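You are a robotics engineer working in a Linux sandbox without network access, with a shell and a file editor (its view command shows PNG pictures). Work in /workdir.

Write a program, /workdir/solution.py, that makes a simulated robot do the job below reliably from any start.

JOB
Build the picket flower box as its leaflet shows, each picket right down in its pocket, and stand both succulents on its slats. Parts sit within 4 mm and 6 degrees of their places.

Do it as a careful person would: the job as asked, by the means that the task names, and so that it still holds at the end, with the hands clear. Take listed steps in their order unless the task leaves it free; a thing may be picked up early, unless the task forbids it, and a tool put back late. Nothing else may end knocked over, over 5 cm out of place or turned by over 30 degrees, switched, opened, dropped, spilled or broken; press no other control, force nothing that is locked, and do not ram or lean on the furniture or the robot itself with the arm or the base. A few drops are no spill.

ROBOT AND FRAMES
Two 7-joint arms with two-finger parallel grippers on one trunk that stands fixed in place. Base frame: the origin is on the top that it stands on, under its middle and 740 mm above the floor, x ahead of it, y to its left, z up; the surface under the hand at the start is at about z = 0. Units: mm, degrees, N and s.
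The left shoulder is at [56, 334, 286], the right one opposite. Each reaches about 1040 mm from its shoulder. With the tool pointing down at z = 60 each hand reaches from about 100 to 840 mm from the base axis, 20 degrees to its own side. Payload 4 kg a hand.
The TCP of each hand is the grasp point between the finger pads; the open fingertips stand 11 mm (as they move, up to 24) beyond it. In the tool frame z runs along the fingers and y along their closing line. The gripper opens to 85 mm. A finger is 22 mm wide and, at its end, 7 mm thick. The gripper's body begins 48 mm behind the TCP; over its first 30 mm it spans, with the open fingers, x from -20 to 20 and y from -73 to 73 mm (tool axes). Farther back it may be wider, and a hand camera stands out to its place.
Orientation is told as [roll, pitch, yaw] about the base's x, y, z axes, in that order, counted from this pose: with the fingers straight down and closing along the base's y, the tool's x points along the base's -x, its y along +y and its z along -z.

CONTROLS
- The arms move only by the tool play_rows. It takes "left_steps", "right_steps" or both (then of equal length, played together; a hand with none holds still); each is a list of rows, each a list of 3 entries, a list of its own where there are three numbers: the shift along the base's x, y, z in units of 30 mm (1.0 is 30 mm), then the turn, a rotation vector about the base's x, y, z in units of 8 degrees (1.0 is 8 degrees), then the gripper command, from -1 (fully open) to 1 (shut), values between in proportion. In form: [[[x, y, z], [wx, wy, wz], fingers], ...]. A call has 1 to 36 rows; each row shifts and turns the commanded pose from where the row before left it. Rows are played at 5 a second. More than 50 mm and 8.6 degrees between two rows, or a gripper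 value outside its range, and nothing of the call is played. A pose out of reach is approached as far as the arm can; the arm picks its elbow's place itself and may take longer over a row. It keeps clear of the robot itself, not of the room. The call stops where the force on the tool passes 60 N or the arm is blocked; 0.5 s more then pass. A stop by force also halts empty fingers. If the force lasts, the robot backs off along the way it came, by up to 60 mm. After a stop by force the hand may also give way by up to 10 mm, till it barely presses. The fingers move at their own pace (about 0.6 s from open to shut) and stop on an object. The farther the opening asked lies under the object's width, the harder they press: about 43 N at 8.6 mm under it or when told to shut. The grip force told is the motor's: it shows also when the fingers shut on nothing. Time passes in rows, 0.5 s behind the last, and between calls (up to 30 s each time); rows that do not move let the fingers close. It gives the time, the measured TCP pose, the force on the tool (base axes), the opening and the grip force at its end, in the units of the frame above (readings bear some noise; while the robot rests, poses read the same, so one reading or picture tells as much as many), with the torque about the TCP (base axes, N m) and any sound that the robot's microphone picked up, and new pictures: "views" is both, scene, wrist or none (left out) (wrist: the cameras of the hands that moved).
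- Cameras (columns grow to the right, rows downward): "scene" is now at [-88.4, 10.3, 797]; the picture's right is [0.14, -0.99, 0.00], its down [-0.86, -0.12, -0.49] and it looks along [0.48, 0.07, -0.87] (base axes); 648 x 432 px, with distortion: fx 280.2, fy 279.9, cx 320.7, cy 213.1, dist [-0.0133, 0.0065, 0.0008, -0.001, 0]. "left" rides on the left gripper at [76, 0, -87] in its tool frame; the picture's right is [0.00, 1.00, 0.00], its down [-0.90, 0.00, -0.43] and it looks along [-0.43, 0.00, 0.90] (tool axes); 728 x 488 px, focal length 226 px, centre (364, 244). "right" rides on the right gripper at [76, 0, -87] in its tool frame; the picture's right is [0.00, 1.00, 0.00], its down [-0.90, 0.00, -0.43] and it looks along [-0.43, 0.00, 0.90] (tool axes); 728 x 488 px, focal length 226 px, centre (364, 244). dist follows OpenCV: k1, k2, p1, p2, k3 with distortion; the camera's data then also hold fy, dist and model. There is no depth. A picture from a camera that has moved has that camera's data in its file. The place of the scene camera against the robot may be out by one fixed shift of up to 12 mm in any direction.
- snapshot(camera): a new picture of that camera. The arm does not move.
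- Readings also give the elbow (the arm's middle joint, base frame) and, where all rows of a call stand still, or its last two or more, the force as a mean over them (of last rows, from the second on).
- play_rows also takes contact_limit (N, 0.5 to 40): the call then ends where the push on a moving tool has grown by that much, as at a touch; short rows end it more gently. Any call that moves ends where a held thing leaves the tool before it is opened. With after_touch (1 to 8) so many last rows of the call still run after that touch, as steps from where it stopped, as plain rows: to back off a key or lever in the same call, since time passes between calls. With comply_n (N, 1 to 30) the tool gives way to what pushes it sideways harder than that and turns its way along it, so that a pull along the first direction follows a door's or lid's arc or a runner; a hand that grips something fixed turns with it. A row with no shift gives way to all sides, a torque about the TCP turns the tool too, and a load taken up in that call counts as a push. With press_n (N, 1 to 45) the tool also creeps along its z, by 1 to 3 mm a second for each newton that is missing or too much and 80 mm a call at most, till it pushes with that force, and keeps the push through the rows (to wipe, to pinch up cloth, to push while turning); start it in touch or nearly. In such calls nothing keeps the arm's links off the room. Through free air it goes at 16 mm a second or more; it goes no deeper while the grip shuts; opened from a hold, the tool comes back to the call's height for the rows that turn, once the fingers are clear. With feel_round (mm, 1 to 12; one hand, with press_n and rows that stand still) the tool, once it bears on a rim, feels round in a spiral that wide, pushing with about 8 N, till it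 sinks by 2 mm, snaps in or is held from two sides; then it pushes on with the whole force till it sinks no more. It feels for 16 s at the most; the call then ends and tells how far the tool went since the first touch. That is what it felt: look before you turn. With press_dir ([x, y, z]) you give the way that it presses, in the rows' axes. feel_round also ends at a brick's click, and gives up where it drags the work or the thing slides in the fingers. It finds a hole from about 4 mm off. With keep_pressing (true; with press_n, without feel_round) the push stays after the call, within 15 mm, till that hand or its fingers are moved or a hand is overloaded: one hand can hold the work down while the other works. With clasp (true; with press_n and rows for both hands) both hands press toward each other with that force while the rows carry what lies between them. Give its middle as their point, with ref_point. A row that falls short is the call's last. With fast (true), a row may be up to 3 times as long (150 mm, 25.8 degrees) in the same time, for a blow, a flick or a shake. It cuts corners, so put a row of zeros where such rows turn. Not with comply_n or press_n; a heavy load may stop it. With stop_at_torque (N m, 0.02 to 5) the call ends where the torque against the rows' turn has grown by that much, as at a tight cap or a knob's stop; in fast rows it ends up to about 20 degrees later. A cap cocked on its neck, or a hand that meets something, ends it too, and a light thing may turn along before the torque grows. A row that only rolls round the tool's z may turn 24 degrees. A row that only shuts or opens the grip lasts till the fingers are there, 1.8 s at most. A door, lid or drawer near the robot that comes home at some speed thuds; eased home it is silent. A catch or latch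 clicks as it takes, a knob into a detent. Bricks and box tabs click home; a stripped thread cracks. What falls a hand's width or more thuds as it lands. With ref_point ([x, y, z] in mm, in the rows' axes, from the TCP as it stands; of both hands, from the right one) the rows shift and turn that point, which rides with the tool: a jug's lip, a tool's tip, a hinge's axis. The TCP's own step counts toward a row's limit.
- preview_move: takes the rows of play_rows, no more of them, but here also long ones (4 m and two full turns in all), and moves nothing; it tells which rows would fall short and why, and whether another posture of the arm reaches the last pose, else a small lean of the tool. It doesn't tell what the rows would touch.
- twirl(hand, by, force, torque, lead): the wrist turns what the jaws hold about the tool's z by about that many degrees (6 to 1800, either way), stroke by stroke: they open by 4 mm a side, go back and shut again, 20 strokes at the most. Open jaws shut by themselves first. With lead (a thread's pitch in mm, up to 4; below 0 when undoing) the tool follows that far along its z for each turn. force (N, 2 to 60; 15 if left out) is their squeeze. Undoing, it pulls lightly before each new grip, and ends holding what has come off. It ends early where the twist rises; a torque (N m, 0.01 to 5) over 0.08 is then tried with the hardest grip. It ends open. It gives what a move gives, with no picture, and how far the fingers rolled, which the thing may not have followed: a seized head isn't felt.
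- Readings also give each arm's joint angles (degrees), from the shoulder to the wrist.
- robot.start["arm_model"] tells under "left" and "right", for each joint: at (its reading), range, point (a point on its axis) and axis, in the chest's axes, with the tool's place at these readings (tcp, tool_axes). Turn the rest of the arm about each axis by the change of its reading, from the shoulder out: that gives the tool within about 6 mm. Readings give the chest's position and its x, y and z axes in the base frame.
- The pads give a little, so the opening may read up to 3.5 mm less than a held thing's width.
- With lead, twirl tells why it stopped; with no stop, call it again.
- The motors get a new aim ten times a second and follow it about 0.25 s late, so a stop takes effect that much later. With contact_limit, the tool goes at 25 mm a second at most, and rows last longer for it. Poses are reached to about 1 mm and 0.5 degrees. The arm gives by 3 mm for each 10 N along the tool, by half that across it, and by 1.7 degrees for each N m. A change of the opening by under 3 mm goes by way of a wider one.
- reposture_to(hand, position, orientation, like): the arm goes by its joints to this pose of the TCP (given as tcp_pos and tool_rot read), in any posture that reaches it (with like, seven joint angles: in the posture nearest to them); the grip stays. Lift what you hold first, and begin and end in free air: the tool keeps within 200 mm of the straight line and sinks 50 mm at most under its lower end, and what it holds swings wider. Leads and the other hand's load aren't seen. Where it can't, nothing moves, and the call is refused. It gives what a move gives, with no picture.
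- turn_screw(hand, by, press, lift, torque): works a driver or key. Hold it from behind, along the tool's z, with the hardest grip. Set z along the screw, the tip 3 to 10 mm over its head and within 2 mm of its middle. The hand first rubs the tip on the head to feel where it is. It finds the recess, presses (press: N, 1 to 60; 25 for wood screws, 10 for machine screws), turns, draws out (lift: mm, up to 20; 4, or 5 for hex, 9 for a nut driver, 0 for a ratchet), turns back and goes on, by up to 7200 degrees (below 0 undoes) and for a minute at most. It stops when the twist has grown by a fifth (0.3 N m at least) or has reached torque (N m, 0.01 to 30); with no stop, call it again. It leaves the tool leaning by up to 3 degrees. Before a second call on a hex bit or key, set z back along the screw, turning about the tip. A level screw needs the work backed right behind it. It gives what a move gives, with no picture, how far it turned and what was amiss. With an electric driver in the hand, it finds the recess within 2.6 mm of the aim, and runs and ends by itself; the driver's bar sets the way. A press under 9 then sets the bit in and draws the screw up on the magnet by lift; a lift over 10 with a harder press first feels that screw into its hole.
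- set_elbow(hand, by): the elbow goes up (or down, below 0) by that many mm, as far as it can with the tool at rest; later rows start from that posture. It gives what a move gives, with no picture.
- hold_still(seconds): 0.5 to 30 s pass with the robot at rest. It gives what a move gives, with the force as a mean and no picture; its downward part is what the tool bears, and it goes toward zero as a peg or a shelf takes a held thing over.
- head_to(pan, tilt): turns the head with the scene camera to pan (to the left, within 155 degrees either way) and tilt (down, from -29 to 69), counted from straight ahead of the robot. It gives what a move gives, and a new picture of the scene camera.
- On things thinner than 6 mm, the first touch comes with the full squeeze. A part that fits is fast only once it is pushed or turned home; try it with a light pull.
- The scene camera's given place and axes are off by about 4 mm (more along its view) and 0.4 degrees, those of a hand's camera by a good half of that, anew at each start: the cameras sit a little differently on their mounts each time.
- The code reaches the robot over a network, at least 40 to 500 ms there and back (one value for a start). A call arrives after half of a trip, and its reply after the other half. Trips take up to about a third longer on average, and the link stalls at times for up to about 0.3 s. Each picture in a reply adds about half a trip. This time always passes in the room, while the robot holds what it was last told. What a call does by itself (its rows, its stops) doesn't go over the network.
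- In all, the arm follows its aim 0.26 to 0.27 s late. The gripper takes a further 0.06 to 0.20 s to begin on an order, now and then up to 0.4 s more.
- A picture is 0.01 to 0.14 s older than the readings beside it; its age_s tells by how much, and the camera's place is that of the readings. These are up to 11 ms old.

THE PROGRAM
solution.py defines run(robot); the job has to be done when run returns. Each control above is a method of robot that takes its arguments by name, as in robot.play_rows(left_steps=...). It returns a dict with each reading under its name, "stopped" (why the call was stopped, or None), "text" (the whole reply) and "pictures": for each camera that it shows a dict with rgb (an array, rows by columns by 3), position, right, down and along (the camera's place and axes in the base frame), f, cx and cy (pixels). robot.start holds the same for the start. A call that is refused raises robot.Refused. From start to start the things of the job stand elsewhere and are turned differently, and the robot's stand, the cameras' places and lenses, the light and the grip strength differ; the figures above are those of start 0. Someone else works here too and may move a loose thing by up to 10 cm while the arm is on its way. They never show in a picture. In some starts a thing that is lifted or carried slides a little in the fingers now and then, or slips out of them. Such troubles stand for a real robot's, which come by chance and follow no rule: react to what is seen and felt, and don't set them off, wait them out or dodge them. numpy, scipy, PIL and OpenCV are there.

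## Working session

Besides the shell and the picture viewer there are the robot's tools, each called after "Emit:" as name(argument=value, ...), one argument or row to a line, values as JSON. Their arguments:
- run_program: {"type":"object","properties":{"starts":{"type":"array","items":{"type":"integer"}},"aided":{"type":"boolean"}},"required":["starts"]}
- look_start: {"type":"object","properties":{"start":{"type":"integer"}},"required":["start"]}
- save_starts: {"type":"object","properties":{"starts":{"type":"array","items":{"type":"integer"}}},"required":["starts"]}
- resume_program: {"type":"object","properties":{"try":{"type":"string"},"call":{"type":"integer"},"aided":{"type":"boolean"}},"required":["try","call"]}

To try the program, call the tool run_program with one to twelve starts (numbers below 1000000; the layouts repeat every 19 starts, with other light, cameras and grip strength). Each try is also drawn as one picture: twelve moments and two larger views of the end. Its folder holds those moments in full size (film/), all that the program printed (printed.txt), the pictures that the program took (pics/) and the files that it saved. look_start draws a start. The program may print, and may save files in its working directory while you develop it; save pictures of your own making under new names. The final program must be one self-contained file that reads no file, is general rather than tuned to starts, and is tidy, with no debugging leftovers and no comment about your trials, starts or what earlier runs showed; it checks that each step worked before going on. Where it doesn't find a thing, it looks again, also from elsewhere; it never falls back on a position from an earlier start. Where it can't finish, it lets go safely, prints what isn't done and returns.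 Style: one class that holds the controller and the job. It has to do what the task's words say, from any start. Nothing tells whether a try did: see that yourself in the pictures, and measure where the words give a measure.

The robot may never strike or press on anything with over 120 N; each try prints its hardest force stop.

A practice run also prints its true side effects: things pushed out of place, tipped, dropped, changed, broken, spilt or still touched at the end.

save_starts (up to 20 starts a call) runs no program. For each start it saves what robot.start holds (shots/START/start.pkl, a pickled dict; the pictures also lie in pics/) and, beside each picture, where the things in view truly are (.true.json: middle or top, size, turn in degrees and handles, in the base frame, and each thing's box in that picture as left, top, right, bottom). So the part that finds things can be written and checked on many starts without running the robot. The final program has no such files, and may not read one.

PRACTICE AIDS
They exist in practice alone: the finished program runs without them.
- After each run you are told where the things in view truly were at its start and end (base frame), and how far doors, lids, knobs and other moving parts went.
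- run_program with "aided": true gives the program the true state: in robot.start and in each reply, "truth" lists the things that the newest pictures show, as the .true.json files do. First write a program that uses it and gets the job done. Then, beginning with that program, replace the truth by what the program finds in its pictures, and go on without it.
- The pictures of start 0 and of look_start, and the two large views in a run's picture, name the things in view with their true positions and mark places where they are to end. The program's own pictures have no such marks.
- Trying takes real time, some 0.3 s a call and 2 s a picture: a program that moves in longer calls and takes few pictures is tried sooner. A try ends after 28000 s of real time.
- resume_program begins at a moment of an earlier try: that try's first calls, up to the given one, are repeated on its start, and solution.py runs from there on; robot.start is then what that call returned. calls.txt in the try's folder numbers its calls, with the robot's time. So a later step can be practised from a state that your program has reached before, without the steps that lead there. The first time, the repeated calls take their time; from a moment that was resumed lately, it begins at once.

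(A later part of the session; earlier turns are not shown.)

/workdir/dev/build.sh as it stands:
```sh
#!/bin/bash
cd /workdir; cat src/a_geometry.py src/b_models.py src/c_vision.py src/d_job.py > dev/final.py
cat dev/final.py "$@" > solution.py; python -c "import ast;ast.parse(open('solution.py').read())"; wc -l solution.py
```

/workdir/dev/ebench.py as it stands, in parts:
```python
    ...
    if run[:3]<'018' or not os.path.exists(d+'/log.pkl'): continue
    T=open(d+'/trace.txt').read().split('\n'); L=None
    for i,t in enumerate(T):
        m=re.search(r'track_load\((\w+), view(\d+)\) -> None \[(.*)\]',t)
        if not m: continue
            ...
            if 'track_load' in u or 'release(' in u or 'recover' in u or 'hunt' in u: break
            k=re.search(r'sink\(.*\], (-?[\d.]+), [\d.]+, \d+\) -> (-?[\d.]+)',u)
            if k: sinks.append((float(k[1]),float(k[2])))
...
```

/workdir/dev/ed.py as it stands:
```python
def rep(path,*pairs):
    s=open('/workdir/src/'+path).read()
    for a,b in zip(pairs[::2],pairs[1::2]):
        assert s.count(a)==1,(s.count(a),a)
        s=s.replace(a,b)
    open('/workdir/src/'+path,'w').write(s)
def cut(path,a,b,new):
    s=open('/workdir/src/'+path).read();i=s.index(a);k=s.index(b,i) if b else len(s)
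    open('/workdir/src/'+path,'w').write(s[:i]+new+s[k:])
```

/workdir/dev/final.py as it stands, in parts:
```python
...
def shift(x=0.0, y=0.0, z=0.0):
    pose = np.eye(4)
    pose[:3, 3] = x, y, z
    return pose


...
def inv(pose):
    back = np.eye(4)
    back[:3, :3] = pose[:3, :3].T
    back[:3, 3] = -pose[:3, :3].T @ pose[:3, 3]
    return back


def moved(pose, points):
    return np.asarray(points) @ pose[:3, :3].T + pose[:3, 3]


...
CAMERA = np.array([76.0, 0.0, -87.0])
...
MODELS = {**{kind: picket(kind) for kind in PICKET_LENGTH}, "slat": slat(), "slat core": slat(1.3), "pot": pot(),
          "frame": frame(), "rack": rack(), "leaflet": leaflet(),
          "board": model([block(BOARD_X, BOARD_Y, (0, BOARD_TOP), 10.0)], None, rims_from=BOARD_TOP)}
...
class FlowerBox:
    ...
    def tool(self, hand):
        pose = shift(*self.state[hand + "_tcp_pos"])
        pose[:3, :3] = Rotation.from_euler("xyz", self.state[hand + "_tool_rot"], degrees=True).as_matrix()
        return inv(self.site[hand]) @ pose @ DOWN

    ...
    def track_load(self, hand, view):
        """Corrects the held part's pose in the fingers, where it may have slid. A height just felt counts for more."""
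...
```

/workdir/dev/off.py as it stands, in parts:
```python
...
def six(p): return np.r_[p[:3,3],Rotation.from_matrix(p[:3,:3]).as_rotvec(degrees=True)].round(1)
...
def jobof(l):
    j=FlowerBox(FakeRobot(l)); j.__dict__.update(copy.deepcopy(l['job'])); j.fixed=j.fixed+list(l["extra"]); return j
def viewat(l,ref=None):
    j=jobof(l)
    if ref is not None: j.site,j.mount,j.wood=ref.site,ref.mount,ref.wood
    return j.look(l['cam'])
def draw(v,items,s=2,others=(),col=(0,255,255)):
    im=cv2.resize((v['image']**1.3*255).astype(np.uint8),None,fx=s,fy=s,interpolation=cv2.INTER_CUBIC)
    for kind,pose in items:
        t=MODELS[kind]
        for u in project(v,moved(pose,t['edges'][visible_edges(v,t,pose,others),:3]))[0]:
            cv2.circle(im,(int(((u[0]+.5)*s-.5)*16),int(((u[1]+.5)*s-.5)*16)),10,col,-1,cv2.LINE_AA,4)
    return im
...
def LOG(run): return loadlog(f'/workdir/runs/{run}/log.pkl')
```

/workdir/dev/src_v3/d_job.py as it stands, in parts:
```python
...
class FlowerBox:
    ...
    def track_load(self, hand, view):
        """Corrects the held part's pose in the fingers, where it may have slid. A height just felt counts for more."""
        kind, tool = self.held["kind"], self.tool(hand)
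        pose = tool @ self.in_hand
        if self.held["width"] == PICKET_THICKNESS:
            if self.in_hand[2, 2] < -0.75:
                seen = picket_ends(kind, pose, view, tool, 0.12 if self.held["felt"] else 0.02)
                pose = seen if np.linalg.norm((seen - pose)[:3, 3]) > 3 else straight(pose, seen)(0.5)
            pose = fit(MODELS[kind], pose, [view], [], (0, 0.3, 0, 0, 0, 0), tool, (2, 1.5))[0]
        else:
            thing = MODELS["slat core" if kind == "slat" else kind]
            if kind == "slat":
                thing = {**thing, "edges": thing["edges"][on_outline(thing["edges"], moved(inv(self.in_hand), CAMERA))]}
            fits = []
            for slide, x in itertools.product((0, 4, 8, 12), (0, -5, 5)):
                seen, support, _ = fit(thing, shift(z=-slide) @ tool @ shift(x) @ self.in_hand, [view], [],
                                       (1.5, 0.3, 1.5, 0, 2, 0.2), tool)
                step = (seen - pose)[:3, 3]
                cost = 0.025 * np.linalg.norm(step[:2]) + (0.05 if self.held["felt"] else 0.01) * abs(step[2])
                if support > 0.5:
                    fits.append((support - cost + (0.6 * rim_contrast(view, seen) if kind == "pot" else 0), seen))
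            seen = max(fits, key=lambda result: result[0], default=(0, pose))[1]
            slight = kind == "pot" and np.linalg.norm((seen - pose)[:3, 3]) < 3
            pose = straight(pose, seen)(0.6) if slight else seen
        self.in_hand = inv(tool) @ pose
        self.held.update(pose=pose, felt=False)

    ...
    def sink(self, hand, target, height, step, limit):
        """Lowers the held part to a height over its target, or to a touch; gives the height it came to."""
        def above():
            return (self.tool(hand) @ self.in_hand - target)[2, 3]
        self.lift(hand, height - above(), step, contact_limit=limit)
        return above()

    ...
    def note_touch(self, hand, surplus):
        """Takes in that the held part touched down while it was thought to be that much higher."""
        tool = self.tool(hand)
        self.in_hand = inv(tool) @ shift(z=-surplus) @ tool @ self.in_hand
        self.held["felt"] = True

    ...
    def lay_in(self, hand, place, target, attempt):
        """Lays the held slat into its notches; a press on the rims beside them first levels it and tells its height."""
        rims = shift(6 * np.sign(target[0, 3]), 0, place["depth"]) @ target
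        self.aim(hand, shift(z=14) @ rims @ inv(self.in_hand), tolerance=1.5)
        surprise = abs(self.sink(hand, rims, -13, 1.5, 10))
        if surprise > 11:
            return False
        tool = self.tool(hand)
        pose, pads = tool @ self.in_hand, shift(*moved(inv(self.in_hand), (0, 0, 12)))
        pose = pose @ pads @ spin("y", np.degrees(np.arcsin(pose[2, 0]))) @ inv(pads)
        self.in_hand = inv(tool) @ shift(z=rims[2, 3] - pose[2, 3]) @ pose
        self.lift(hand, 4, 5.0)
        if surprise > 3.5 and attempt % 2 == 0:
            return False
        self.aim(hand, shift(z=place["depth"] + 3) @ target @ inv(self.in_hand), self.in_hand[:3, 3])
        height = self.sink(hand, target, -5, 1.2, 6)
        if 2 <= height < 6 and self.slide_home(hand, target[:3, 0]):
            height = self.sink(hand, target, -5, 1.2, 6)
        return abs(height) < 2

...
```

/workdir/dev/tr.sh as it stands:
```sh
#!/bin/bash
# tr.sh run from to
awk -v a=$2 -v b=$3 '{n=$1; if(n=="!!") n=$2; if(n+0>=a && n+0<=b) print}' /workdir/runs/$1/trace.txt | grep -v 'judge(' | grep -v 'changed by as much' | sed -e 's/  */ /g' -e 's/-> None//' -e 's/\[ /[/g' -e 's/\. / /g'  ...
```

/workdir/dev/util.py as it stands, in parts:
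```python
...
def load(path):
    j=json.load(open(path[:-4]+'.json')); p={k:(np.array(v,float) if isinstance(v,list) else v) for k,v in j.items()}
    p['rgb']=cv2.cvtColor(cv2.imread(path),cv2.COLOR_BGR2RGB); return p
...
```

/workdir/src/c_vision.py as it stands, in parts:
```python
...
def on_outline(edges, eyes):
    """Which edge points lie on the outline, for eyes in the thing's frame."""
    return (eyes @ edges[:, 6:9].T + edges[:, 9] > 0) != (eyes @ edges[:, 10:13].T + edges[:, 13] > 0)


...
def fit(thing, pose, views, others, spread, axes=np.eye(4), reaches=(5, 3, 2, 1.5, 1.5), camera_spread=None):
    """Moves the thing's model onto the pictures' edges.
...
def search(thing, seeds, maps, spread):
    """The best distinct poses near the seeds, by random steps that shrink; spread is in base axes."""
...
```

```bash
cd /workdir; cat > dev/t9.py <<'E'
exec(open('/workdir/dev/off.py').read())
L=LOG('024_start121')
ims=[]
l=L[11]; j=jobof(l); v=viewat(l); hand=l['cam']; tool=j.tool(hand); pose=tool@j.in_hand
print(six(j.in_hand))
a=draw(v,[('slat core',pose)],3)
kind='slat'
thing=MODELS['slat core']; thing={**thing,"edges":thing["edges"][on_outline(thing["edges"],moved(inv(j.in_hand),CAMERA))]}
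for slide,x in itertools.product((0,4,8,12),(0,-5,5)):
    seen,support,_=fit(thing,shift(z=-slide)@tool@shift(x)@j.in_hand,[v],[],(1.5,0.3,1.5,0,2,0.2),tool)
    print(slide,x,six(inv(tool)@seen),round(support,2))
j.track_load(hand,v)
b=draw(v,[('slat core',tool@j.in_hand)],3,col=(255,0,0))
raw=cv2.resize((v['image']**1.3*255).astype(np.uint8),None,fx=3,fy=3,interpolation=cv2.INTER_CUBIC)
ims+=[x[300:1464,364*3-250:364*3+250] for x in (raw,a,b)]
cv2.imwrite('/workdir/dev/v121.png',np.hstack(ims)[...,::-1])
E
python3 dev/t9.py;  dev/tr.sh 024_start121 118 175 200 | head -60
```

```text
[  -0.6   -0.    26.8 -180.    -0.    -0. ]
0 0 [ -0.5   0.3  27.  180.    0.1   0. ] 0.57
0 -5 [  -6.3    0.2   26.9 -180.    -0.     0.7] 0.32
0 5 [   4.4    0.2   26.8 -180.    -0.     0.4] 0.3
4 0 [ -0.2   0.3  31.  180.    0.1  -0.2] 0.75
4 -5 [ -5.6   0.3  31.2 180.    0.1  -0.1] 0.42
4 5 [  4.4   0.3  31.3 180.    0.1  -0.6] 0.32
8 0 [  0.2   0.   34.9 180.   -0.   -0.9] 0.8
8 -5 [ -5.6   0.   35.  180.   -0.   -0.8] 0.48
8 5 [  4.4   0.   34.9 180.   -0.1  -0.5] 0.47
12 0 [  0.4  -0.   38.  180.   -0.   -0.6] 0.85
12 -5 [ -5.6  -0.   38.  180.   -0.   -1.2] 0.46
12 5 [  4.4  -0.   38.3 180.   -0.1  -0.9] 0.46
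 118 track_load(right, view25)  [-0.1 0 38.6 180 -0.2 0.4]
 118 track_frame(view25)  [315 -51.7 0 0 0 -0.2]
 118 lay_in(right, seat(slat [23 0 66]), [21.8 -1.2 66 0 0 90 ], 14) -> False [-0.1 0 38.6 180 -0.2 0.4]
 119 sink( -13, 1.50, 10) -> -11.71 off [0.4 -0.2] F [-0.2, -1.2, 3.6] T [0.27, -0.04, -0.02]
 120 recover()  
 121 put(right, seat(slat [166 40 12]), [166 40 12 0 0 90]) -> True 
 121 travel(right, [166 40 74.6 -127.3 -127 -0.3])  q[33 44 -6 88 6 48 48]
 124 track_load(right, view26)  [0.1 -0.2 37.5 180 -0.4 -0.9]
 124 track_frame(view26)  [314.9 -52 0 0 0 -0.2]
 126 sink( -12, 1.20, 4) -> -10.55 off [0.6 -0.3] F [0.5, -0.2, 0.3] T [0.0, -0.01, 0.02]
 127 travel(right, [166.2 40.2 62.9 127.2 126.7 -0.7])  q[33 45 -7 87 7 48 47]
 130 track_load(right, view27)  [-1 0.4 27.3 180 -0.2 -0.1]
 130 track_frame(view27)  [314.9 -51.9 0 0 0 -0.3]
 132 sink( -12, 1.20, 4) -> 0.01 off [1.1 1.5] F [0.2, -1.5, 1.6] T [0.18, 0.01, 0.03]
 134 release(right, 37.90)  
 136 hunt(<slat [166.9 41.1 11.5 -0.1 0.1 89.9] L LOST>)  <slat [167.5 41.3 12 0 0 89.9] L> cpu12
 136 travel(right, [66.9 79.2 290 155.9 90 0 ], 85.00)  q[46 25 -3 78 1 77 11]
 139 travel(right, [185 101.1 290 173.9 46.6 0 ], 85.00)  q[43 40 4 53 -3 88 -9]
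 142 travel(right, [185 -78.9 290 173.9 46.6 0 ], 85.00)  q[28 25 7 78 -3 78 8]
 145 travel(right, [45 -78.9 290 173.9 46.6 0 ], 85.00)  q[36 8 3 100 0 71 -3]
 148 spot(slat, [view28, view29, view30, view31], [[arr, [4, 4, 0, 0, 0, 4]], [arr, [4, 4, 0, 0, 0, 4]], [arr, [1.50, 1.50, 0, 1.50, 1.50, 0.70]], [arr, [4, 4, 4, 4, 4, 4]]], <slat [166.9 41.1 11.5 -0
 148 pick(move(right <slat [167.5 41.3 12 0 0 89.9] L> cost 129 grip [0 0 26.4 -180 0 0 ] open 46/37 to [23 0 66 0 0 -90])) -> True gap 28.0
 148 travel(right, [167.5 41.3 65.8 127.4 127.2 0 ], 46.00)  q[33 45 -7 87 7 48 47]
 151 confirm(<slat [167.5 41.3 12 0 0 89.9] L>, [view32]) -> True <slat [167.6 41.1 12 0 0 89.9] L>
 151 spot(slat, [view32], [[arr, [4, 4, 0, 0, 0, 4]], [arr, [4, 4, 0, 0, 0, 4]], [arr, [4, 4, 0, 0, 0, 4]], [arr, [1.50, 1.50, 0, 1.50, 1.50, 0.70]]], <slat [167.5 41.3 12 0 0 89.9] L>) -> <slat [167.
 155 put(right, seat(slat [23 0 66]), [23 0 66 0 0 -90]) -> True 
 155 plain_ground(right, [23 0 98 0 0 -90]) -> [23 -45 98 0 0 -90] 
 155 travel(right, [23 -44.6 124.2 127.2 -127.2 0.1])  q[71 26 42 119 -25 44 -103]
 158 track_load(right, view33)  [-0.5 -0.1 26.8 -180 0.2 -0.3]
 158 track_frame(view33)  [314.8 -51.5 0 0 0 -0.3]
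 158 lay_in(right, seat(slat [23 0 66]), [23 0 66 0 0 -90], 0) -> False [-0.5 -0.1 28.8 -180 0.2 -0.2]
 159 sink( -13, 1.50, 10) -> 1.98 off [-0.6 -0.6] F [-0.4, -0.1, 0.8] T [-0.13, 0.02, -0.02]
 166 sink( -5, 1.20, 6) -> 8.10 off [0.9 -0.7] F [0.1, 0.0, 0.7] T [-0.11, 0.04, -0.04]
 167 plain_ground(right, [23 0 98 0 0 -90]) -> [23 -45 98 0 0 -90] 
 167 travel(right, [22.9 -45.4 126.8 127.1 -127.4 0.1])  q[71 26 42 118 -24 45 -105]
 170 track_load(right, view34)  [-0.5 -0.2 28.4 180 -0.1 -1.4]
 170 track_frame(view34)  [314.5 -51 0 0 0 -0.2]
 170 lay_in(right, seat(slat [23 0 66]), [23 0 66 0 0 -90], 1) -> True [-0.7 -0.2 28.8 180 -0.1 -0.6]
 171 sink( -13, 1.50, 10) -> 0.36 off [0 1.2] F [-0.7, -1.7, -0.2] T [0.03, 0.01, -0.05]
 174 sink( -5, 1.20, 6) -> 0.00 off [0 0.1] F [0.3, -0.1, 0.4] T [0.07, -0.03, -0.02]
 175 release(right, 37.00)  
```

View /workdir/dev/v121.png

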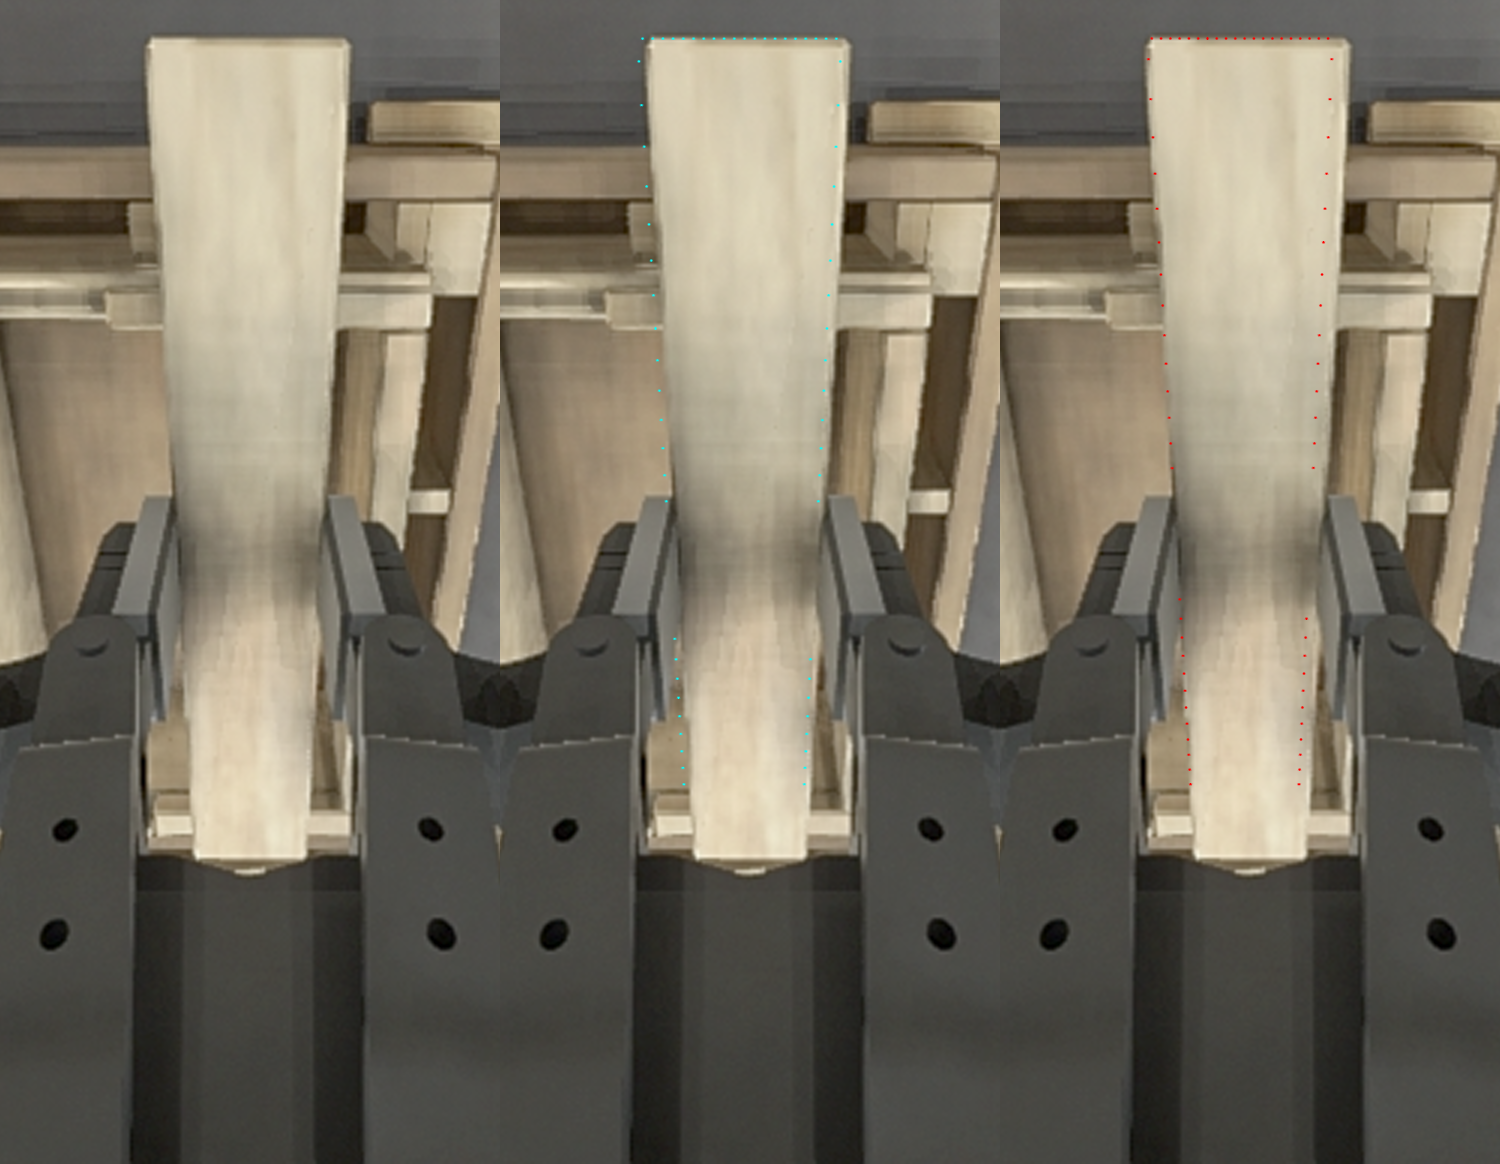

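```bash
cd /workdir; ls runs | cut -c1-3 | uniq -c | tail -8; cat > dev/sbench.py <<'E'
exec(open('/workdir/dev/off.py').read())
import re,glob
out=[]
for d in sorted(glob.glob('/workdir/runs/02[0-4]_*')):
    T=open(d+'/trace.txt').read().split('\n'); L=None
    for i,t in enumerate(T):
        m=re.search(r'track_load\((\w+), view(\d+)\)',t)
        if not m: continue
        nxt=[x for x in T[i+1:i+8] if 'judge' not in x and '!!' not in x][:3]
        if len(nxt)<3 or 'lay_in' not in nxt[1] or 'sink' not in nxt[2]: continue
        h=re.search(r'-> (-?[\d.]+) off',nxt[2])
        if not h: continue
        L=L or LOG(d.split('/')[-1]); l=L[int(m.group(2))]
        after=np.array([float(x) for x in re.findall(r'-?[\d.]+',t.split('->')[1].replace('None',''))[:6]])
        l={k:v for k,v in l.items()}
        out.append(dict(run=d.split('/')[-1],n=int(m.group(2)),l=l,after=after,h=float(h.group(1)),ok='-> True' in nxt[1]))
pickle.dump(out,open('/workdir/dev/slats.pkl','wb')); print(len(out))
E
python3 dev/sbench.py; ls -la dev/slats.pkl
```

```text
      3 017
      6 018
     12 019
      8 020
     12 021
     12 022
     12 023
     12 024
168
-rw-r--r-- 1 agent agent 184315240 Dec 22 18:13 dev/slats.pkl
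```

```bash
cd /workdir; cat > dev/sbench2.py <<'E'
exec(open('/workdir/dev/off.py').read())
S=pickle.load(open('/workdir/dev/slats.pkl','rb'))
def track(j,hand,view,cam,zs=1.5):
    tool=j.tool(hand); pose=tool@j.in_hand
    thing=MODELS['slat core']; thing={**thing,"edges":thing["edges"][on_outline(thing["edges"],moved(inv(j.in_hand),CAMERA))]}
    fits=[]
    for slide,x in itertools.product((0,4,8,12),(0,-5,5)):
        seen,support,_=fit(thing,shift(z=-slide)@tool@shift(x)@j.in_hand,[dict(view)],[],(1.5,0.3,zs,0,2,0.2),tool,camera_spread=cam)
        step=(seen-pose)[:3,3]
        cost=0.025*np.linalg.norm(step[:2])+(0.05 if j.held['felt'] else 0.01)*abs(step[2])
        if support>0.5: fits.append((support-cost,seen))
    return inv(tool)@max(fits,key=lambda r:r[0],default=(0,pose))[1]
CAMS=[None,(0.6,0,0,0,0.2,0.2),(1.0,0,0,0,0.3,0.3)]
R=[]
for s in S:
    if s['run']=='024_start121' and 13<s['n']<26: continue
    l=s['l']; j=jobof(l); v=viewat(l); hand=l['cam']
    up=abs(j.in_hand[2,2])
    truth=s['after'][2]+s['h']*up
    r=[track(j,hand,v,c) for c in CAMS]
    e=[p[2,3]-truth for p in r]; R.append(e)
    if max(map(abs,e))>3: print(s['run'],s['n'],'before',six(j.in_hand)[:3],'truth z %.1f'%truth,[six(p)[:3] for p in r],s['ok'])
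R=np.array(R); print(len(R),np.abs(R).mean(0),np.median(R,0),(np.abs(R)>3.5).sum(0))
E
time python3 dev/sbench2.py | cut -c1-220
```

```text
021_start107 23 before [-0.3 -0.3 27. ] truth z 27.0 [array([-0.3, -0.4, 31.2]), array([-1. , -0.5, 26.1]), array([-0.9, -0.4, 26.2])] True
021_start77 16 before [-0.1  0.  26.2] truth z 26.1 [array([ 0.2,  0.4, 30.4]), array([-0.4,  0.2, 26.2]), array([-0.4,  0.1, 26.2])] False
021_start84 14 before [ 1.7  0.  28.5] truth z 28.6 [array([ 3.3, -0.1, 32. ]), array([ 1.3, -0.1, 27.9]), array([ 1.3, -0. , 27.9])] True
022_start100 11 before [-0.2 -0.  27. ] truth z 26.8 [array([-0.1, -0. , 34.3]), array([-1.1,  0.1, 26.4]), array([-1.1,  0.1, 26.3])] False
022_start101 12 before [ 0.4 -0.5 26.3] truth z 24.8 [array([ 0.8, -0.4, 30.2]), array([ 0.2, -0.5, 26.2]), array([ 0.2, -0.5, 26.3])] False
022_start106 11 before [ 2.2 -0.  28.2] truth z 28.6 [array([ 1.3, -0.3, 31.8]), array([ 0.8, -0.1, 28. ]), array([ 0.8, -0.1, 28. ])] True
022_start95 12 before [ 3.8  0.3 28.2] truth z 27.5 [array([ 4.3,  0.3, 30.9]), array([ 4.3,  0.3, 30.9]), array([ 4.4,  0.3, 30.9])] False
022_start95 13 before [ 3.7  0.3 27.5] truth z 27.1 [array([ 3.6,  0.3, 26.9]), array([ 4.1,  0.3, 30.4]), array([ 4.1,  0.3, 30.4])] False
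022_start99 11 before [ 0.1 -0.  26.7] truth z 26.7 [array([-0.4,  0.3, 30.3]), array([-0.8,  0.2, 26.7]), array([-0.8,  0.1, 26.7])] False
023_start108 11 before [-0.1 -0.  26.1] truth z 26.1 [array([-0.7,  0.4, 25.5]), array([-0.1,  0.2, 29.1]), array([-0.1,  0.1, 29.2])] True
023_start130 11 before [ 2.5 -0.  28.8] truth z 30.3 [array([ 2.7,  0.2, 27.4]), array([ 2.6,  0.1, 26.9]), array([ 2.6,  0. , 26.9])] False
023_start130 12 before [ 3.2  0.2 30.3] truth z 30.9 [array([ 3.2,  0.6, 34.1]), array([ 2.6,  0.4, 29.6]), array([ 2.6,  0.3, 29.5])] True
024_start117 15 before [ 2.2 -0.1 28.3] truth z 27.8 [array([ 2.4, -0.4, 31.3]), array([ 2.4, -0.3, 27.7]), array([ 2.4, -0.2, 27.7])] True
024_start121 11 before [-0.6 -0.  26.8] truth z 27.0 [array([ 0.4, -0. , 38. ]), array([-0.2,  0.2, 29.7]), array([-0.6,  0.1, 26.2])] False
024_start121 12 before [ 0.4 -0.  38. ] truth z 26.8 [array([ 0., -0., 38.]), array([ 0.1, -0. , 37.8]), array([ 0.1, -0. , 37.5])] False
024_start121 13 before [ 0. -0. 38.] truth z 26.9 [array([-0.2,  0. , 38.2]), array([ 0.2,  0. , 41. ]), array([ 0.2,  0. , 41. ])] False
156 [1.2  0.97 0.99] [-0.33 -0.55 -0.56] [8 2 2]
real	1m10.453s
user	1m9.042s
sys	0m0.229s
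```

```bash
cd /workdir; python3 - <<'E'
import sys; sys.path.insert(0,'dev')
from ed import *
rep('d_job.py',"""            thing = MODELS["slat core" if kind == "slat" else kind]
            if kind == "slat":
                thing = {**thing, "edges": thing["edges"][on_outline(thing["edges"], moved(inv(self.in_hand), CAMERA))]}
            fits = []
            for slide, x in itertools.product((0, 4, 8, 12), (0, -5, 5)):
                seen, support, _ = fit(thing, shift(z=-slide) @ tool @ shift(x) @ self.in_hand, [view], [],
                                       (1.5, 0.3, 1.5, 0, 2, 0.2), tool)
""","""            thing, sideways, fits = MODELS[kind], None, []
            if kind == "slat":
                # Its width tells how far it has slid, so a camera that is out sideways must not narrow it.
                thing, sideways = MODELS["slat core"], (1, 0, 0, 0, 0.3, 0.3)
                thing = {**thing, "edges": thing["edges"][on_outline(thing["edges"], moved(inv(self.in_hand), CAMERA))]}
            for slide, x in itertools.product((0, 4, 8, 12), (0, -5, 5)):
                seen, support, _ = fit(thing, shift(z=-slide) @ tool @ shift(x) @ self.in_hand, [dict(view)], [],
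                                       (1.5, 0.3, 1.5, 0, 2, 0.2), tool, camera_spread=sideways)
""","""        surprise = abs(self.sink(hand, rims, -13, 1.5, 10))
        if surprise > 11:
            return False
""","""        surprise = self.sink(hand, rims, -13, 1.5, 10)
        if surprise < -11:
            self.note_touch(hand, surprise)
        if abs(surprise) > 11:
            return False
""","""        if surprise > 3.5 and attempt % 2 == 0:
""","""        if abs(surprise) > 3.5 and attempt % 2 == 0:
""")
E
grep -n "surprise" src/d_job.py; dev/tr.sh 024_start124 360 440 170 | grep -vE "spot\(|track_frame" | head -70
```

```text
726:        surprise = self.sink(hand, rims, -13, 1.5, 10)
727:        if surprise < -11:
728:            self.note_touch(hand, surprise)
729:        if abs(surprise) > 11:
736:        if abs(surprise) > 3.5 and attempt % 2 == 0:
 360 confirm(<white [-71.6 -203.7 12 0.7 -0.2 90.2] S>, [view44]) -> True <white [-69.7 -204.8 12 0.4 0 90.3] S>
 365 put(left, seat(white [29.3 -98.3 22 ]), [29.3 -98.3 22 0 0 -180 ]) RAISED the part slipped out of the fingers
 365 travel(left, [29.5 -138.3 279.8 180 0 0.2]) RAISED the part slipped out of the fingers
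 !! 367 play_rows ['stopped in row 10 (left hand): the held thing left the tool; the commanded pose is now the measured one']
 367 recover()  
 367 hunt(<white [-8.9 -170.9 151.3 0.3 0.2 142.9] S LOST>)  <white [-8.5 -192 46.8 -70.7 28.5 -20.8] T> cpu27
 367 travel(left, [-108.6 -28.9 290 155.9 -90 0 ], 85.00)  q[59 12 -11 96 2 72 -9]
 370 travel(left, [31.4 -28.9 290 155.9 -90 0 ], 85.00)  q[47 22 -7 82 3 76 6]
 373 travel(right, [1.4 -260.9 290 180 0 0 ], 85.00)  q[6 -4 -8 114 -1 71 -14]
 373 travel(left, [21.4 440.2 340 180 0.7 0 ], 85.00)  q[1 -2 21 102 1 80 21]
 378 travel(right, [-78.6 -200.9 290 127.3 -127.3 0 ], 85.00)  q[2 -12 -26 119 -6 72 -116]
 381 detour(<white [-8.5 -192 46.8 -70.7 28.5 -20.8] T>, seat(white [29.3 -98.3 22 ])) -> move(left <white [-8.5 -192 46.8 -70.7 28.5 -20.8] T> cost 189 grip [61.5 0 58.3
 381 pick(move(left <white [-8.5 -192 46.8 -70.7 28.5 -20.8] T> cost 189 grip [61.5 0 58.3 90.7 -90.7 -52.4] open 68/68 to [-71 205 12 0 0 90])) RAISED the fingers met so
 381 travel(left, [42 -135.2 124.9 80.3 -140.6 -1 ], 68.00)  q[41 47 -13 75 -10 64 75]
 381 travel(right, [27.1 -439.9 340 180 0.4 0 ], 85.00)  q[-10 -2 12 102 0 80 21]
 386 confirm(<white [-8.5 -192 46.8 -70.7 28.5 -20.8] T>, [view49]) -> True <white [-7.9 -191.2 46.2 -71.2 28.4 -21.1] T>
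 388 recover()  
 390 hunt(<white [-7.9 -191.2 46.2 -71.2 28.4 -21.1] T LOST>)  <white [-8.7 -191.8 46.8 -70.6 29.2 -20 ] T> cpu28
 390 travel(left, [-76.2 -2.6 290 155.9 -90 0 ], 85.00)  q[62 11 1 98 0 72 -1]
 393 travel(left, [63.8 -2.6 290 155.9 -90 0 ], 85.00)  q[50 22 7 82 -3 76 17]
 396 travel(right, [41.8 -264.6 290 173.9 46.6 0 ], 85.00)  q[7 1 -6 109 0 70 17]
 396 travel(left, [21.4 440.2 340 180 0.7 0 ], 85.00)  q[11 -2 31 103 2 79 20]
 398 reposture(left, [21.4 440.2 340 180 0.7 0 ])  q[-2 -2 18 102 1 79 21]
 402 travel(right, [-16.2 -286.6 290 90 155.9 0 ], 85.00)  q[9 -8 -1 117 0 71 110]
 405 detour(<white [-8.7 -191.8 46.8 -70.6 29.2 -20 ] T>, seat(white [29.3 -98.3 22 ])) -> move(right <white [-8.7 -191.8 46.8 -70.6 29.2 -20 ] T> cost 192 grip [61.5 0 5
 405 pick(move(right <white [-8.7 -191.8 46.8 -70.6 29.2 -20 ] T> cost 192 grip [61.5 0 58.3 90.7 -90.7 -52.4] open 68/68 to [-71 -205 12 0 0 90])) -> True gap 50.1
 405 travel(right, [42.7 -135.4 125 80.4 -139.9 -1.9], 68.00)  q[44 34 18 102 -11 66 -141]
 409 confirm(<white [-8.7 -191.8 46.8 -70.6 29.2 -20 ] T>, [view54]) -> True <white [-8.8 -191.2 45.8 -70.3 28.4 -21 ] T>
 414 put(right, seat(white [-71 -205 12]), [-71 -205 12 0 0 90]) -> True 
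 414 travel(right, [-50.3 -285 144.9 -155.5 0 90.6])  q[-2 49 -11 101 -1 91 -10]
 417 track_load(right, view55)  [61.4 -0.5 61.3 91.3 -91.1 -51.9]
 419 sink( 39.00, 5.00, 5) -> 39.50 off [0 -0.4] F [0.7, 0.4, -0.2] T [0.03, 0.0, 0.04]
 420 sink( 31.00, 3.00, 5) -> 30.50 off [0.3 -0.3] F [0.4, 0.1, -0.1] T [-0.01, 0.0, 0.01]
 421 sink( 12.00, 1.20, 5) -> 26.40 off [0.2 -1.1] F [0.1, -0.2, 0.4] T [0.01, 0.03, -0.01]
 422 travel(right, [-49.6 -285.6 146.5 -156.4 -0.2 89.1])  q[-2 48 -11 101 -1 91 -10]
 425 track_load(right, view56)  [61.1 -0.6 62.6 92 -91.9 -51.1]
 426 sink( 39.00, 5.00, 5) -> 38.92 off [0.9 0 ] F [0.2, 0.5, 0.1] T [-0.01, -0.02, 0.01]
 429 sink( 31.00, 3.00, 5) -> 30.52 off [-0.3 0.1] F [0.7, 0.5, -0.2] T [-0.01, 0.0, 0.0]
 430 sink( 12.00, 1.20, 5) -> 25.82 off [-0.2 -0.3] F [-0.3, -0.2, 0.7] T [0.01, 0.04, -0.01]
 431 travel(right, [-50 -285.7 146.7 -157.3 -0.1 87.5])  q[-1 47 -10 102 -1 89 -10]
 434 track_load(right, view57)  [61.1 -0.6 62.2 92 -91.9 -51.2]
 436 sink( 39.00, 5.00, 5) -> 39.35 off [0.1 0 ] F [0.1, -0.2, 0.3] T [-0.01, 0.0, -0.01]
 437 sink( 31.00, 3.00, 5) -> 30.95 off [0.2 0.9] F [0.2, 0.5, -0.6] T [0.0, 0.0, 0.0]
 439 sink( 12.00, 1.20, 5) -> 26.45 off [0.2 -0.8] F [-0.2, 0.5, 0.0] T [-0.05, 0.04, -0.01]
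 440 travel(right, [-47.1 -285 146.3 -155.5 0 90.6])  q[-1 49 -10 100 -1 92 -9]
```

```bash
cd /workdir; cat src/a_geometry.py; sed -n 262,274p src/d_job.py
```

```text
"""Builds the picket flower box and stands the two succulents on its slats.

Every part has a solid model. Its pose is found by matching the model's edges to the pictures;
grips and routes are chosen by testing them against the same models and the arms' joint ranges.
Lengths are in mm and angles in degrees; a pose is a 4 x 4 matrix.
"""
import contextlib
import functools
import itertools

import cv2
import numpy as np
from scipy.ndimage import gaussian_filter1d
from scipy.spatial import ConvexHull
from scipy.spatial.transform import Rotation

UP = np.array([0.0, 0.0, 1.0])


# ---------------------------------------------------------------- poses and solids

def spin(axis, degrees):
    """Pose that turns about the x, y or z axis."""
    c, s = np.cos(np.radians(degrees)), np.sin(np.radians(degrees))
    i, j = {"x": (1, 2), "y": (2, 0), "z": (0, 1)}[axis]
    pose = np.eye(4)
    pose[i, i], pose[i, j], pose[j, i], pose[j, j] = c, -s, s, c
    return pose


def shift(x=0.0, y=0.0, z=0.0):
    pose = np.eye(4)
    pose[:3, 3] = x, y, z
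    return pose


def nudge(change):
    """Pose from a shift and a rotation vector, six numbers in all."""
    pose = shift(*change[:3])
    pose[:3, :3] = cv2.Rodrigues(np.radians(np.asarray(change[3:], float)))[0]
    return pose


def inv(pose):
    back = np.eye(4)
    back[:3, :3] = pose[:3, :3].T
    back[:3, 3] = -pose[:3, :3].T @ pose[:3, 3]
    return back


def moved(pose, points):
    return np.asarray(points) @ pose[:3, :3].T + pose[:3, 3]


def placed(pose, point):
    """The pose's orientation at another point."""
    out = pose.copy()
    out[:3, 3] = point
    return out


def turn_between(a, b):
    """Rotation vector, in base axes, that takes orientation a to b."""
    return Rotation.from_matrix(b[:3, :3] @ a[:3, :3].T).as_rotvec(degrees=True)


def lean(pose):
    """Angle of the pose's z axis from the vertical line."""
    return np.degrees(np.arccos(min(1.0, abs(pose[2, 2]))))


def heading(vector):
    return np.degrees(np.arctan2(vector[1], vector[0]))


def along(a, b, spacing, most=200):
    count = int(np.clip(round(np.linalg.norm(np.subtract(b, a)) / spacing), 1, most))
    return np.add(a, np.outer((np.arange(count) + 0.5) / count, np.subtract(b, a)))


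def solid(corners, spacing=3.0, most=200):
    """Convex body: its corners, its face planes, and points on its edges with the faces there."""
    corners = np.array(corners, float)
    hull = ConvexHull(corners)
    _, first, face = np.unique(np.round(hull.equations, 4) + 0.0, axis=0, return_index=True,
                               return_inverse=True)
    planes, face = hull.equations[first], face.ravel()
    points, tangents, faces = [], [], []
    for i, neighbours in enumerate(hull.neighbors):
        for k, j in enumerate(neighbours):
            if face[i] < face[j]:
                a, b = corners[np.delete(hull.simplices[i], k)]
                points.append(along(a, b, spacing, most))
                tangents += [(b - a) / np.linalg.norm(b - a)] * len(points[-1])
                faces += [(face[i], face[j])] * len(points[-1])
    corners = corners[hull.vertices]
    return {"corners": corners, "planes": planes, "points": np.vstack(points),
            "tangents": np.array(tangents), "faces": np.array(faces),
            "low": corners.min(0), "high": corners.max(0)}


def block(xs, ys, zs, spacing=5.0, most=200):
    return solid(list(itertools.product(xs, ys, zs)), spacing, most)


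def turned(profile, sides=12, spacing=8.0):
    """Convex body of revolution about z, from (radius, z) pairs."""
    angles = np.arange(sides) * 2 * np.pi / sides
    return solid([(r * np.cos(a), r * np.sin(a), z) for r, z in profile for a in angles], spacing)


def posed(bodies, pose):
    out = []
    for body in bodies:
        corners, normals = moved(pose, body["corners"]), body["planes"][:, :3] @ pose[:3, :3].T
        out.append({"corners": corners, "points": moved(pose, body["points"]),
                    "planes": np.c_[normals, body["planes"][:, 3] - normals @ pose[:3, 3]],
                    "tangents": body["tangents"] @ pose[:3, :3].T, "faces": body["faces"],
                    "low": corners.min(0), "high": corners.max(0)})
    return out


def stacked(bodies):
    """Several solids in the form that the distance and sight tests take."""
    return {"planes": np.vstack([b["planes"] for b in bodies]).astype(np.float32),
            "starts": np.cumsum([0] + [len(b["planes"]) for b in bodies[:-1]]),
            "points": np.vstack([np.vstack([b["points"], b["corners"]]) for b in bodies]),
            "low": np.min([b["low"] for b in bodies], axis=0),
            "high": np.max([b["high"] for b in bodies], axis=0)}


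def distances(points, stack):
    """Distance of each point from the nearest solid; below 0 inside one."""
    if len(points) > 4000:
        return np.concatenate([distances(batch, stack) for batch in np.array_split(points, len(points) // 4000 + 1)])
    planes = stack["planes"]
    signed = planes[:, :3] @ np.asarray(points, np.float32).T + planes[:, 3:]
    return np.maximum.reduceat(signed, stack["starts"]).min(0)


def gap_between(stack, pose, bodies, limit=20.0):
    """Clearance, up to limit, between stacked solids at a pose and a list of solids."""
    points = moved(pose, stack["points"])
    low, high, back, least = points.min(0) - limit, points.max(0) + limit, inv(pose), limit
    for body in bodies:
        if (body["low"] > high).any() or (body["high"] < low).any():
            continue
        near = points[((points > body["low"] - least) & (points < body["high"] + least)).all(1)]
        if len(near):
            least = min(least, (body["planes"][:, :3] @ near.T + body["planes"][:, 3:]).max(0).min())
        theirs = moved(back, np.vstack([body["points"], body["corners"]]))
        theirs = theirs[((theirs > stack["low"] - least) & (theirs < stack["high"] + least)).all(1)]
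        if len(theirs):
            least = min(least, distances(theirs, stack).min())
    return float(least)


def first_hit(eye, rays, bodies, swell=0.0):
    """How many times its own length each ray runs until it enters a solid grown by swell."""
    nearest = np.full(len(rays), np.inf, np.float32)
    rays = np.asarray(rays, np.float32).T
    for body in bodies:
        planes = body["planes"].astype(np.float32)
        rate = planes[:, :3] @ rays
        rate[np.abs(rate) < 1e-6] = 1e-6
        cross = (swell - planes[:, :3] @ eye - planes[:, 3]).astype(np.float32)[:, None] / rate
        enter = np.where(rate < 0, cross, 0).max(0)
        leave = np.where(rate > 0, cross, np.inf).min(0)
        nearest = np.where((enter < leave) & (enter < nearest), enter, nearest)
    return nearest


def relief(bodies):
    """A function that gives the height of the solids' tops under points."""
    eye = np.array([0.0, 0.0, 1e5])
    grid = np.dstack([*np.meshgrid(np.arange(-400, 500, 4.0), np.arange(-700, 700, 4.0), indexing="ij"),
                      np.zeros((225, 350))])
    tops = (eye[2] * (1 - first_hit(eye, grid.reshape(-1, 3) - eye, bodies).astype(float))).clip(0).reshape(225, 350)
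    return lambda points: tops[((points[..., 0] + 402) // 4).astype(int).clip(0, 224),
                               ((points[..., 1] + 702) // 4).astype(int).clip(0, 349)]


# ---------------------------------------------------------------- the robot's shape and reach

SIDE = {"left": 1, "right": -1}
OTHER = {"left": "right", "right": "left"}
DOWN = np.diag([-1.0, 1.0, -1.0, 1.0])
SHOULDER = {hand: np.array([60.0, 330.0 * side, 286.0]) for hand, side in SIDE.items()}
UPPER_ARM, FOREARM, WRIST_TO_TCP, LINK_RADIUS = 420.8, 314.4, 309.5, 48.0
FULL_OPENING = 85.0
CAMERA = np.array([76.0, 0.0, -87.0])


def fingertip(opening):
    """How far the fingertips stand beyond the TCP."""
    return np.sqrt(57.5 ** 2 - (opening / 2 - 5.5) ** 2) - 33.0


def link(a, b, radius, half_width):
    ring = radius * np.array([(np.cos(t), np.sin(t)) for t in np.arange(8) * np.pi / 4])
    return solid([(x, *point) for x in (-half_width, half_width)
                  for point in np.vstack([ring + a, ring + b])], 9.0)


@functools.lru_cache(maxsize=None)
def gripper(opening):
    """Solids of a gripper at an opening, in the tool frame; the camera's housing comes last."""
    half, tip = opening / 2, fingertip(opening)
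    pivot = np.array([half + 7.5, tip - 44.5])
    knuckle = pivot + (18.0, -6.5)
    crank = np.array([56.0 + 0.1 * opening, -64.0 - 0.24 * opening])
    pad = [(x, half + y, tip - z) for x in (-11, 11) for y in (0, 7) for z in (0, 37.5)]
    back = [(x, half + y, tip - z) for x in (-7.5, 7.5)
            for y, z in ((7, 5), (11, 8), (13.5, 14), (14, 40), (7, 40))]
    finger = [solid(pad, 5.0), solid(back, 6.0), link(pivot, knuckle, 6.0, 13.0),
              link(pivot, (13.2, -77.5), 6.0, 19.5), link(knuckle, crank, 6.5, 14.0),
              link(crank, (30.6, -83.5), 7.0, 10.0)]
    palm = solid([(x, side * y, z) for x in (-16, 16) for side in (-1, 1)
                  for y, z in ((17, -48), (37, -78), (37, -100))], 8.0)
    return (finger + posed(finger, spin("z", 180))
            + [palm, turned([(39, -99), (41, -180)], spacing=15.0),
               block((30, 74), (-48, 48), (-172, -138), 12.0),
               solid([(x, y, z) for y in (-13, 13) for x, z in
                      ((66, -92), (88, -81), (99, -103), (77, -114), (35, -126), (35, -113))], 8.0)])


@functools.lru_cache(maxsize=None)
def gripper_stack(opening):
    return stacked(gripper(opening))


def posture(hand, tool):
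    """Joint angles, elbow and wrist of an arm that holds the tool pose with its elbow up."""
    wrist = tool[:3, 3] - WRIST_TO_TCP * tool[:3, 2]
    line = wrist - SHOULDER[hand]
    span = np.clip(np.linalg.norm(line), UPPER_ARM - FOREARM + 1, UPPER_ARM + FOREARM - 0.01)
    bend = np.degrees(np.arccos((span ** 2 - UPPER_ARM ** 2 - FOREARM ** 2) / (2 * UPPER_ARM * FOREARM)))
    lift = np.degrees(np.arctan2(np.hypot(*line[:2]), line[2])
                      - np.arccos((UPPER_ARM ** 2 + span ** 2 - FOREARM ** 2) / (2 * UPPER_ARM * span)))
    upper = spin("z", heading(line)) @ spin("y", lift)
    rest = inv(upper @ spin("y", bend)) @ tool
    roll = heading(rest[:3, 2])
    pitch = np.degrees(np.arccos(np.clip(rest[2, 2], -1, 1)))
    twist = heading(-(spin("y", -pitch) @ spin("z", -roll) @ rest)[:3, 0])
    side = SIDE[hand]
    joints = np.array([-side * heading(line), lift, 0.0, bend, side * roll, pitch, side * twist])
    return joints, SHOULDER[hand] + UPPER_ARM * upper[:3, 2], wrist


def tool_at(hand, joints):
    """The tool pose that belongs to joint angles given by posture."""
    side = SIDE[hand]
    return (shift(*SHOULDER[hand]) @ spin("z", -side * joints[0]) @ spin("y", joints[1]) @ shift(z=UPPER_ARM)
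            @ spin("y", joints[3]) @ shift(z=FOREARM) @ spin("z", side * joints[4]) @ spin("y", joints[5])
            @ spin("z", side * joints[6] + 180) @ shift(z=WRIST_TO_TCP))


def joint_room(hand, tool):
    """Degrees left to the nearest bound of the ranges in which the arm moves calmly."""
    joints, _, wrist = posture(hand, tool)
    return min(130 - abs(joints[0]), 110 - joints[1], 140 - joints[3], joints[3] - 25, 140 - abs(joints[4]),
               112 - joints[5], joints[5] - 15, 158 - abs(joints[6]),
               (np.hypot(*(wrist - SHOULDER[hand])[:2]) - 110) / 4)


def arm_line(hand, tool, elbow):
    """The ends of an arm's links, from its foot to the gripper."""
    return np.array([SHOULDER[hand] * (1, 1, 0), SHOULDER[hand], elbow,
                     tool[:3, 3] - WRIST_TO_TCP * tool[:3, 2], tool[:3, 3] - 170 * tool[:3, 2]])


def tube(a, b):
    ball = np.array([p for p in itertools.product((-1, 0, 1), repeat=3) if np.abs(p).sum() == 2]) * 0.8
    return solid(np.vstack([a + LINK_RADIUS * ball, b + LINK_RADIUS * ball]), 30.0)


def crowds_column(points):
    """Whether points of a gripper, in the base frame, lie in the room kept free round the arms' feet."""
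    low = points[points[:, 2] < 330]
    return any((np.hypot(*(low - shoulder)[:, :2].T) < 70).any() for shoulder in SHOULDER.values())


def crowds_arm(hand, tool, points):
    """Whether points of a carried part, in the base frame, come near the foot, shoulder or upper arm."""
    upper_arm = along(SHOULDER[hand], posture(hand, tool)[1], 30.0)
    return (np.hypot(*(points - SHOULDER[hand])[:, :2].T) < np.where(points[:, 2] < 200, 51, 85)).any() \
        or np.linalg.norm(points[::4, None] - upper_arm, axis=2).min() < 85


def straight(start, end):
    """The straight way between two poses, as a function of the share of the way."""
    turn = turn_between(start, end)
    return lambda share: placed(nudge(np.r_[0, 0, 0, share * turn]) @ start,
                                start[:3, 3] + share * (end[:3, 3] - start[:3, 3]))


def paced(way, step):
    """Poses along a way, at most step apart, that set off and arrive gently."""
    marks = [way(share) for share in np.linspace(0, 1, 13)]
    pace = max(max(np.linalg.norm(b[:3, 3] - a[:3, 3]) / step, np.linalg.norm(turn_between(a, b)) / 7.5)
               for a, b in zip(marks, marks[1:]))
    count = max(1, int(np.ceil(12 * pace)))
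    lengths = np.ones(count) if count < 3 else np.r_[0.4, 0.75, np.ones(count - 2), 0.7, 0.35]
    return [way(share) for share in np.cumsum(lengths) / lengths.sum()]
        self.fixed = self.fixed + solids_of("leaflet", shift(BOARD_X[1] + 108, pose[1, 3])) + post

    def calibrate(self, hand):
        """Measures the frame and the mount of a hand's camera, from views a quarter turn apart.

        Each view by itself shows the frame shifted by the mount's error, which turns with the hand.
        """
        frame, views, sightings = MODELS["frame"], [], []
        offsets = np.arange(-39, 40, 3)
        seeds = grid_poses([shift(z=z) for z in (-10, -5, 0, 5, 10)], offsets, offsets, (-3, -1, 1, 3))
        for height, yaw in ((230, 0), (190, 90), (190, 180), (210, 135), (190, 45), (250, 90), (220, 0), (230, 180)):
            self.travel(hand, shift(z=height) @ spin("z", yaw * SIDE[hand]) @ DOWN @ shift(x=-15), FULL_OPENING)
            view = self.look(hand)
```

```bash
cd /workdir; dev/build.sh dev/tail.py; awk 'length>120' dev/final.py | wc -l; cp src/*.py dev/src_v3/; rm -f dev/slats.pkl; df -h /workdir | tail -1
```

```text
1939 solution.py
0
/dev/vda        252G  7.1G   75G   9% /
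```

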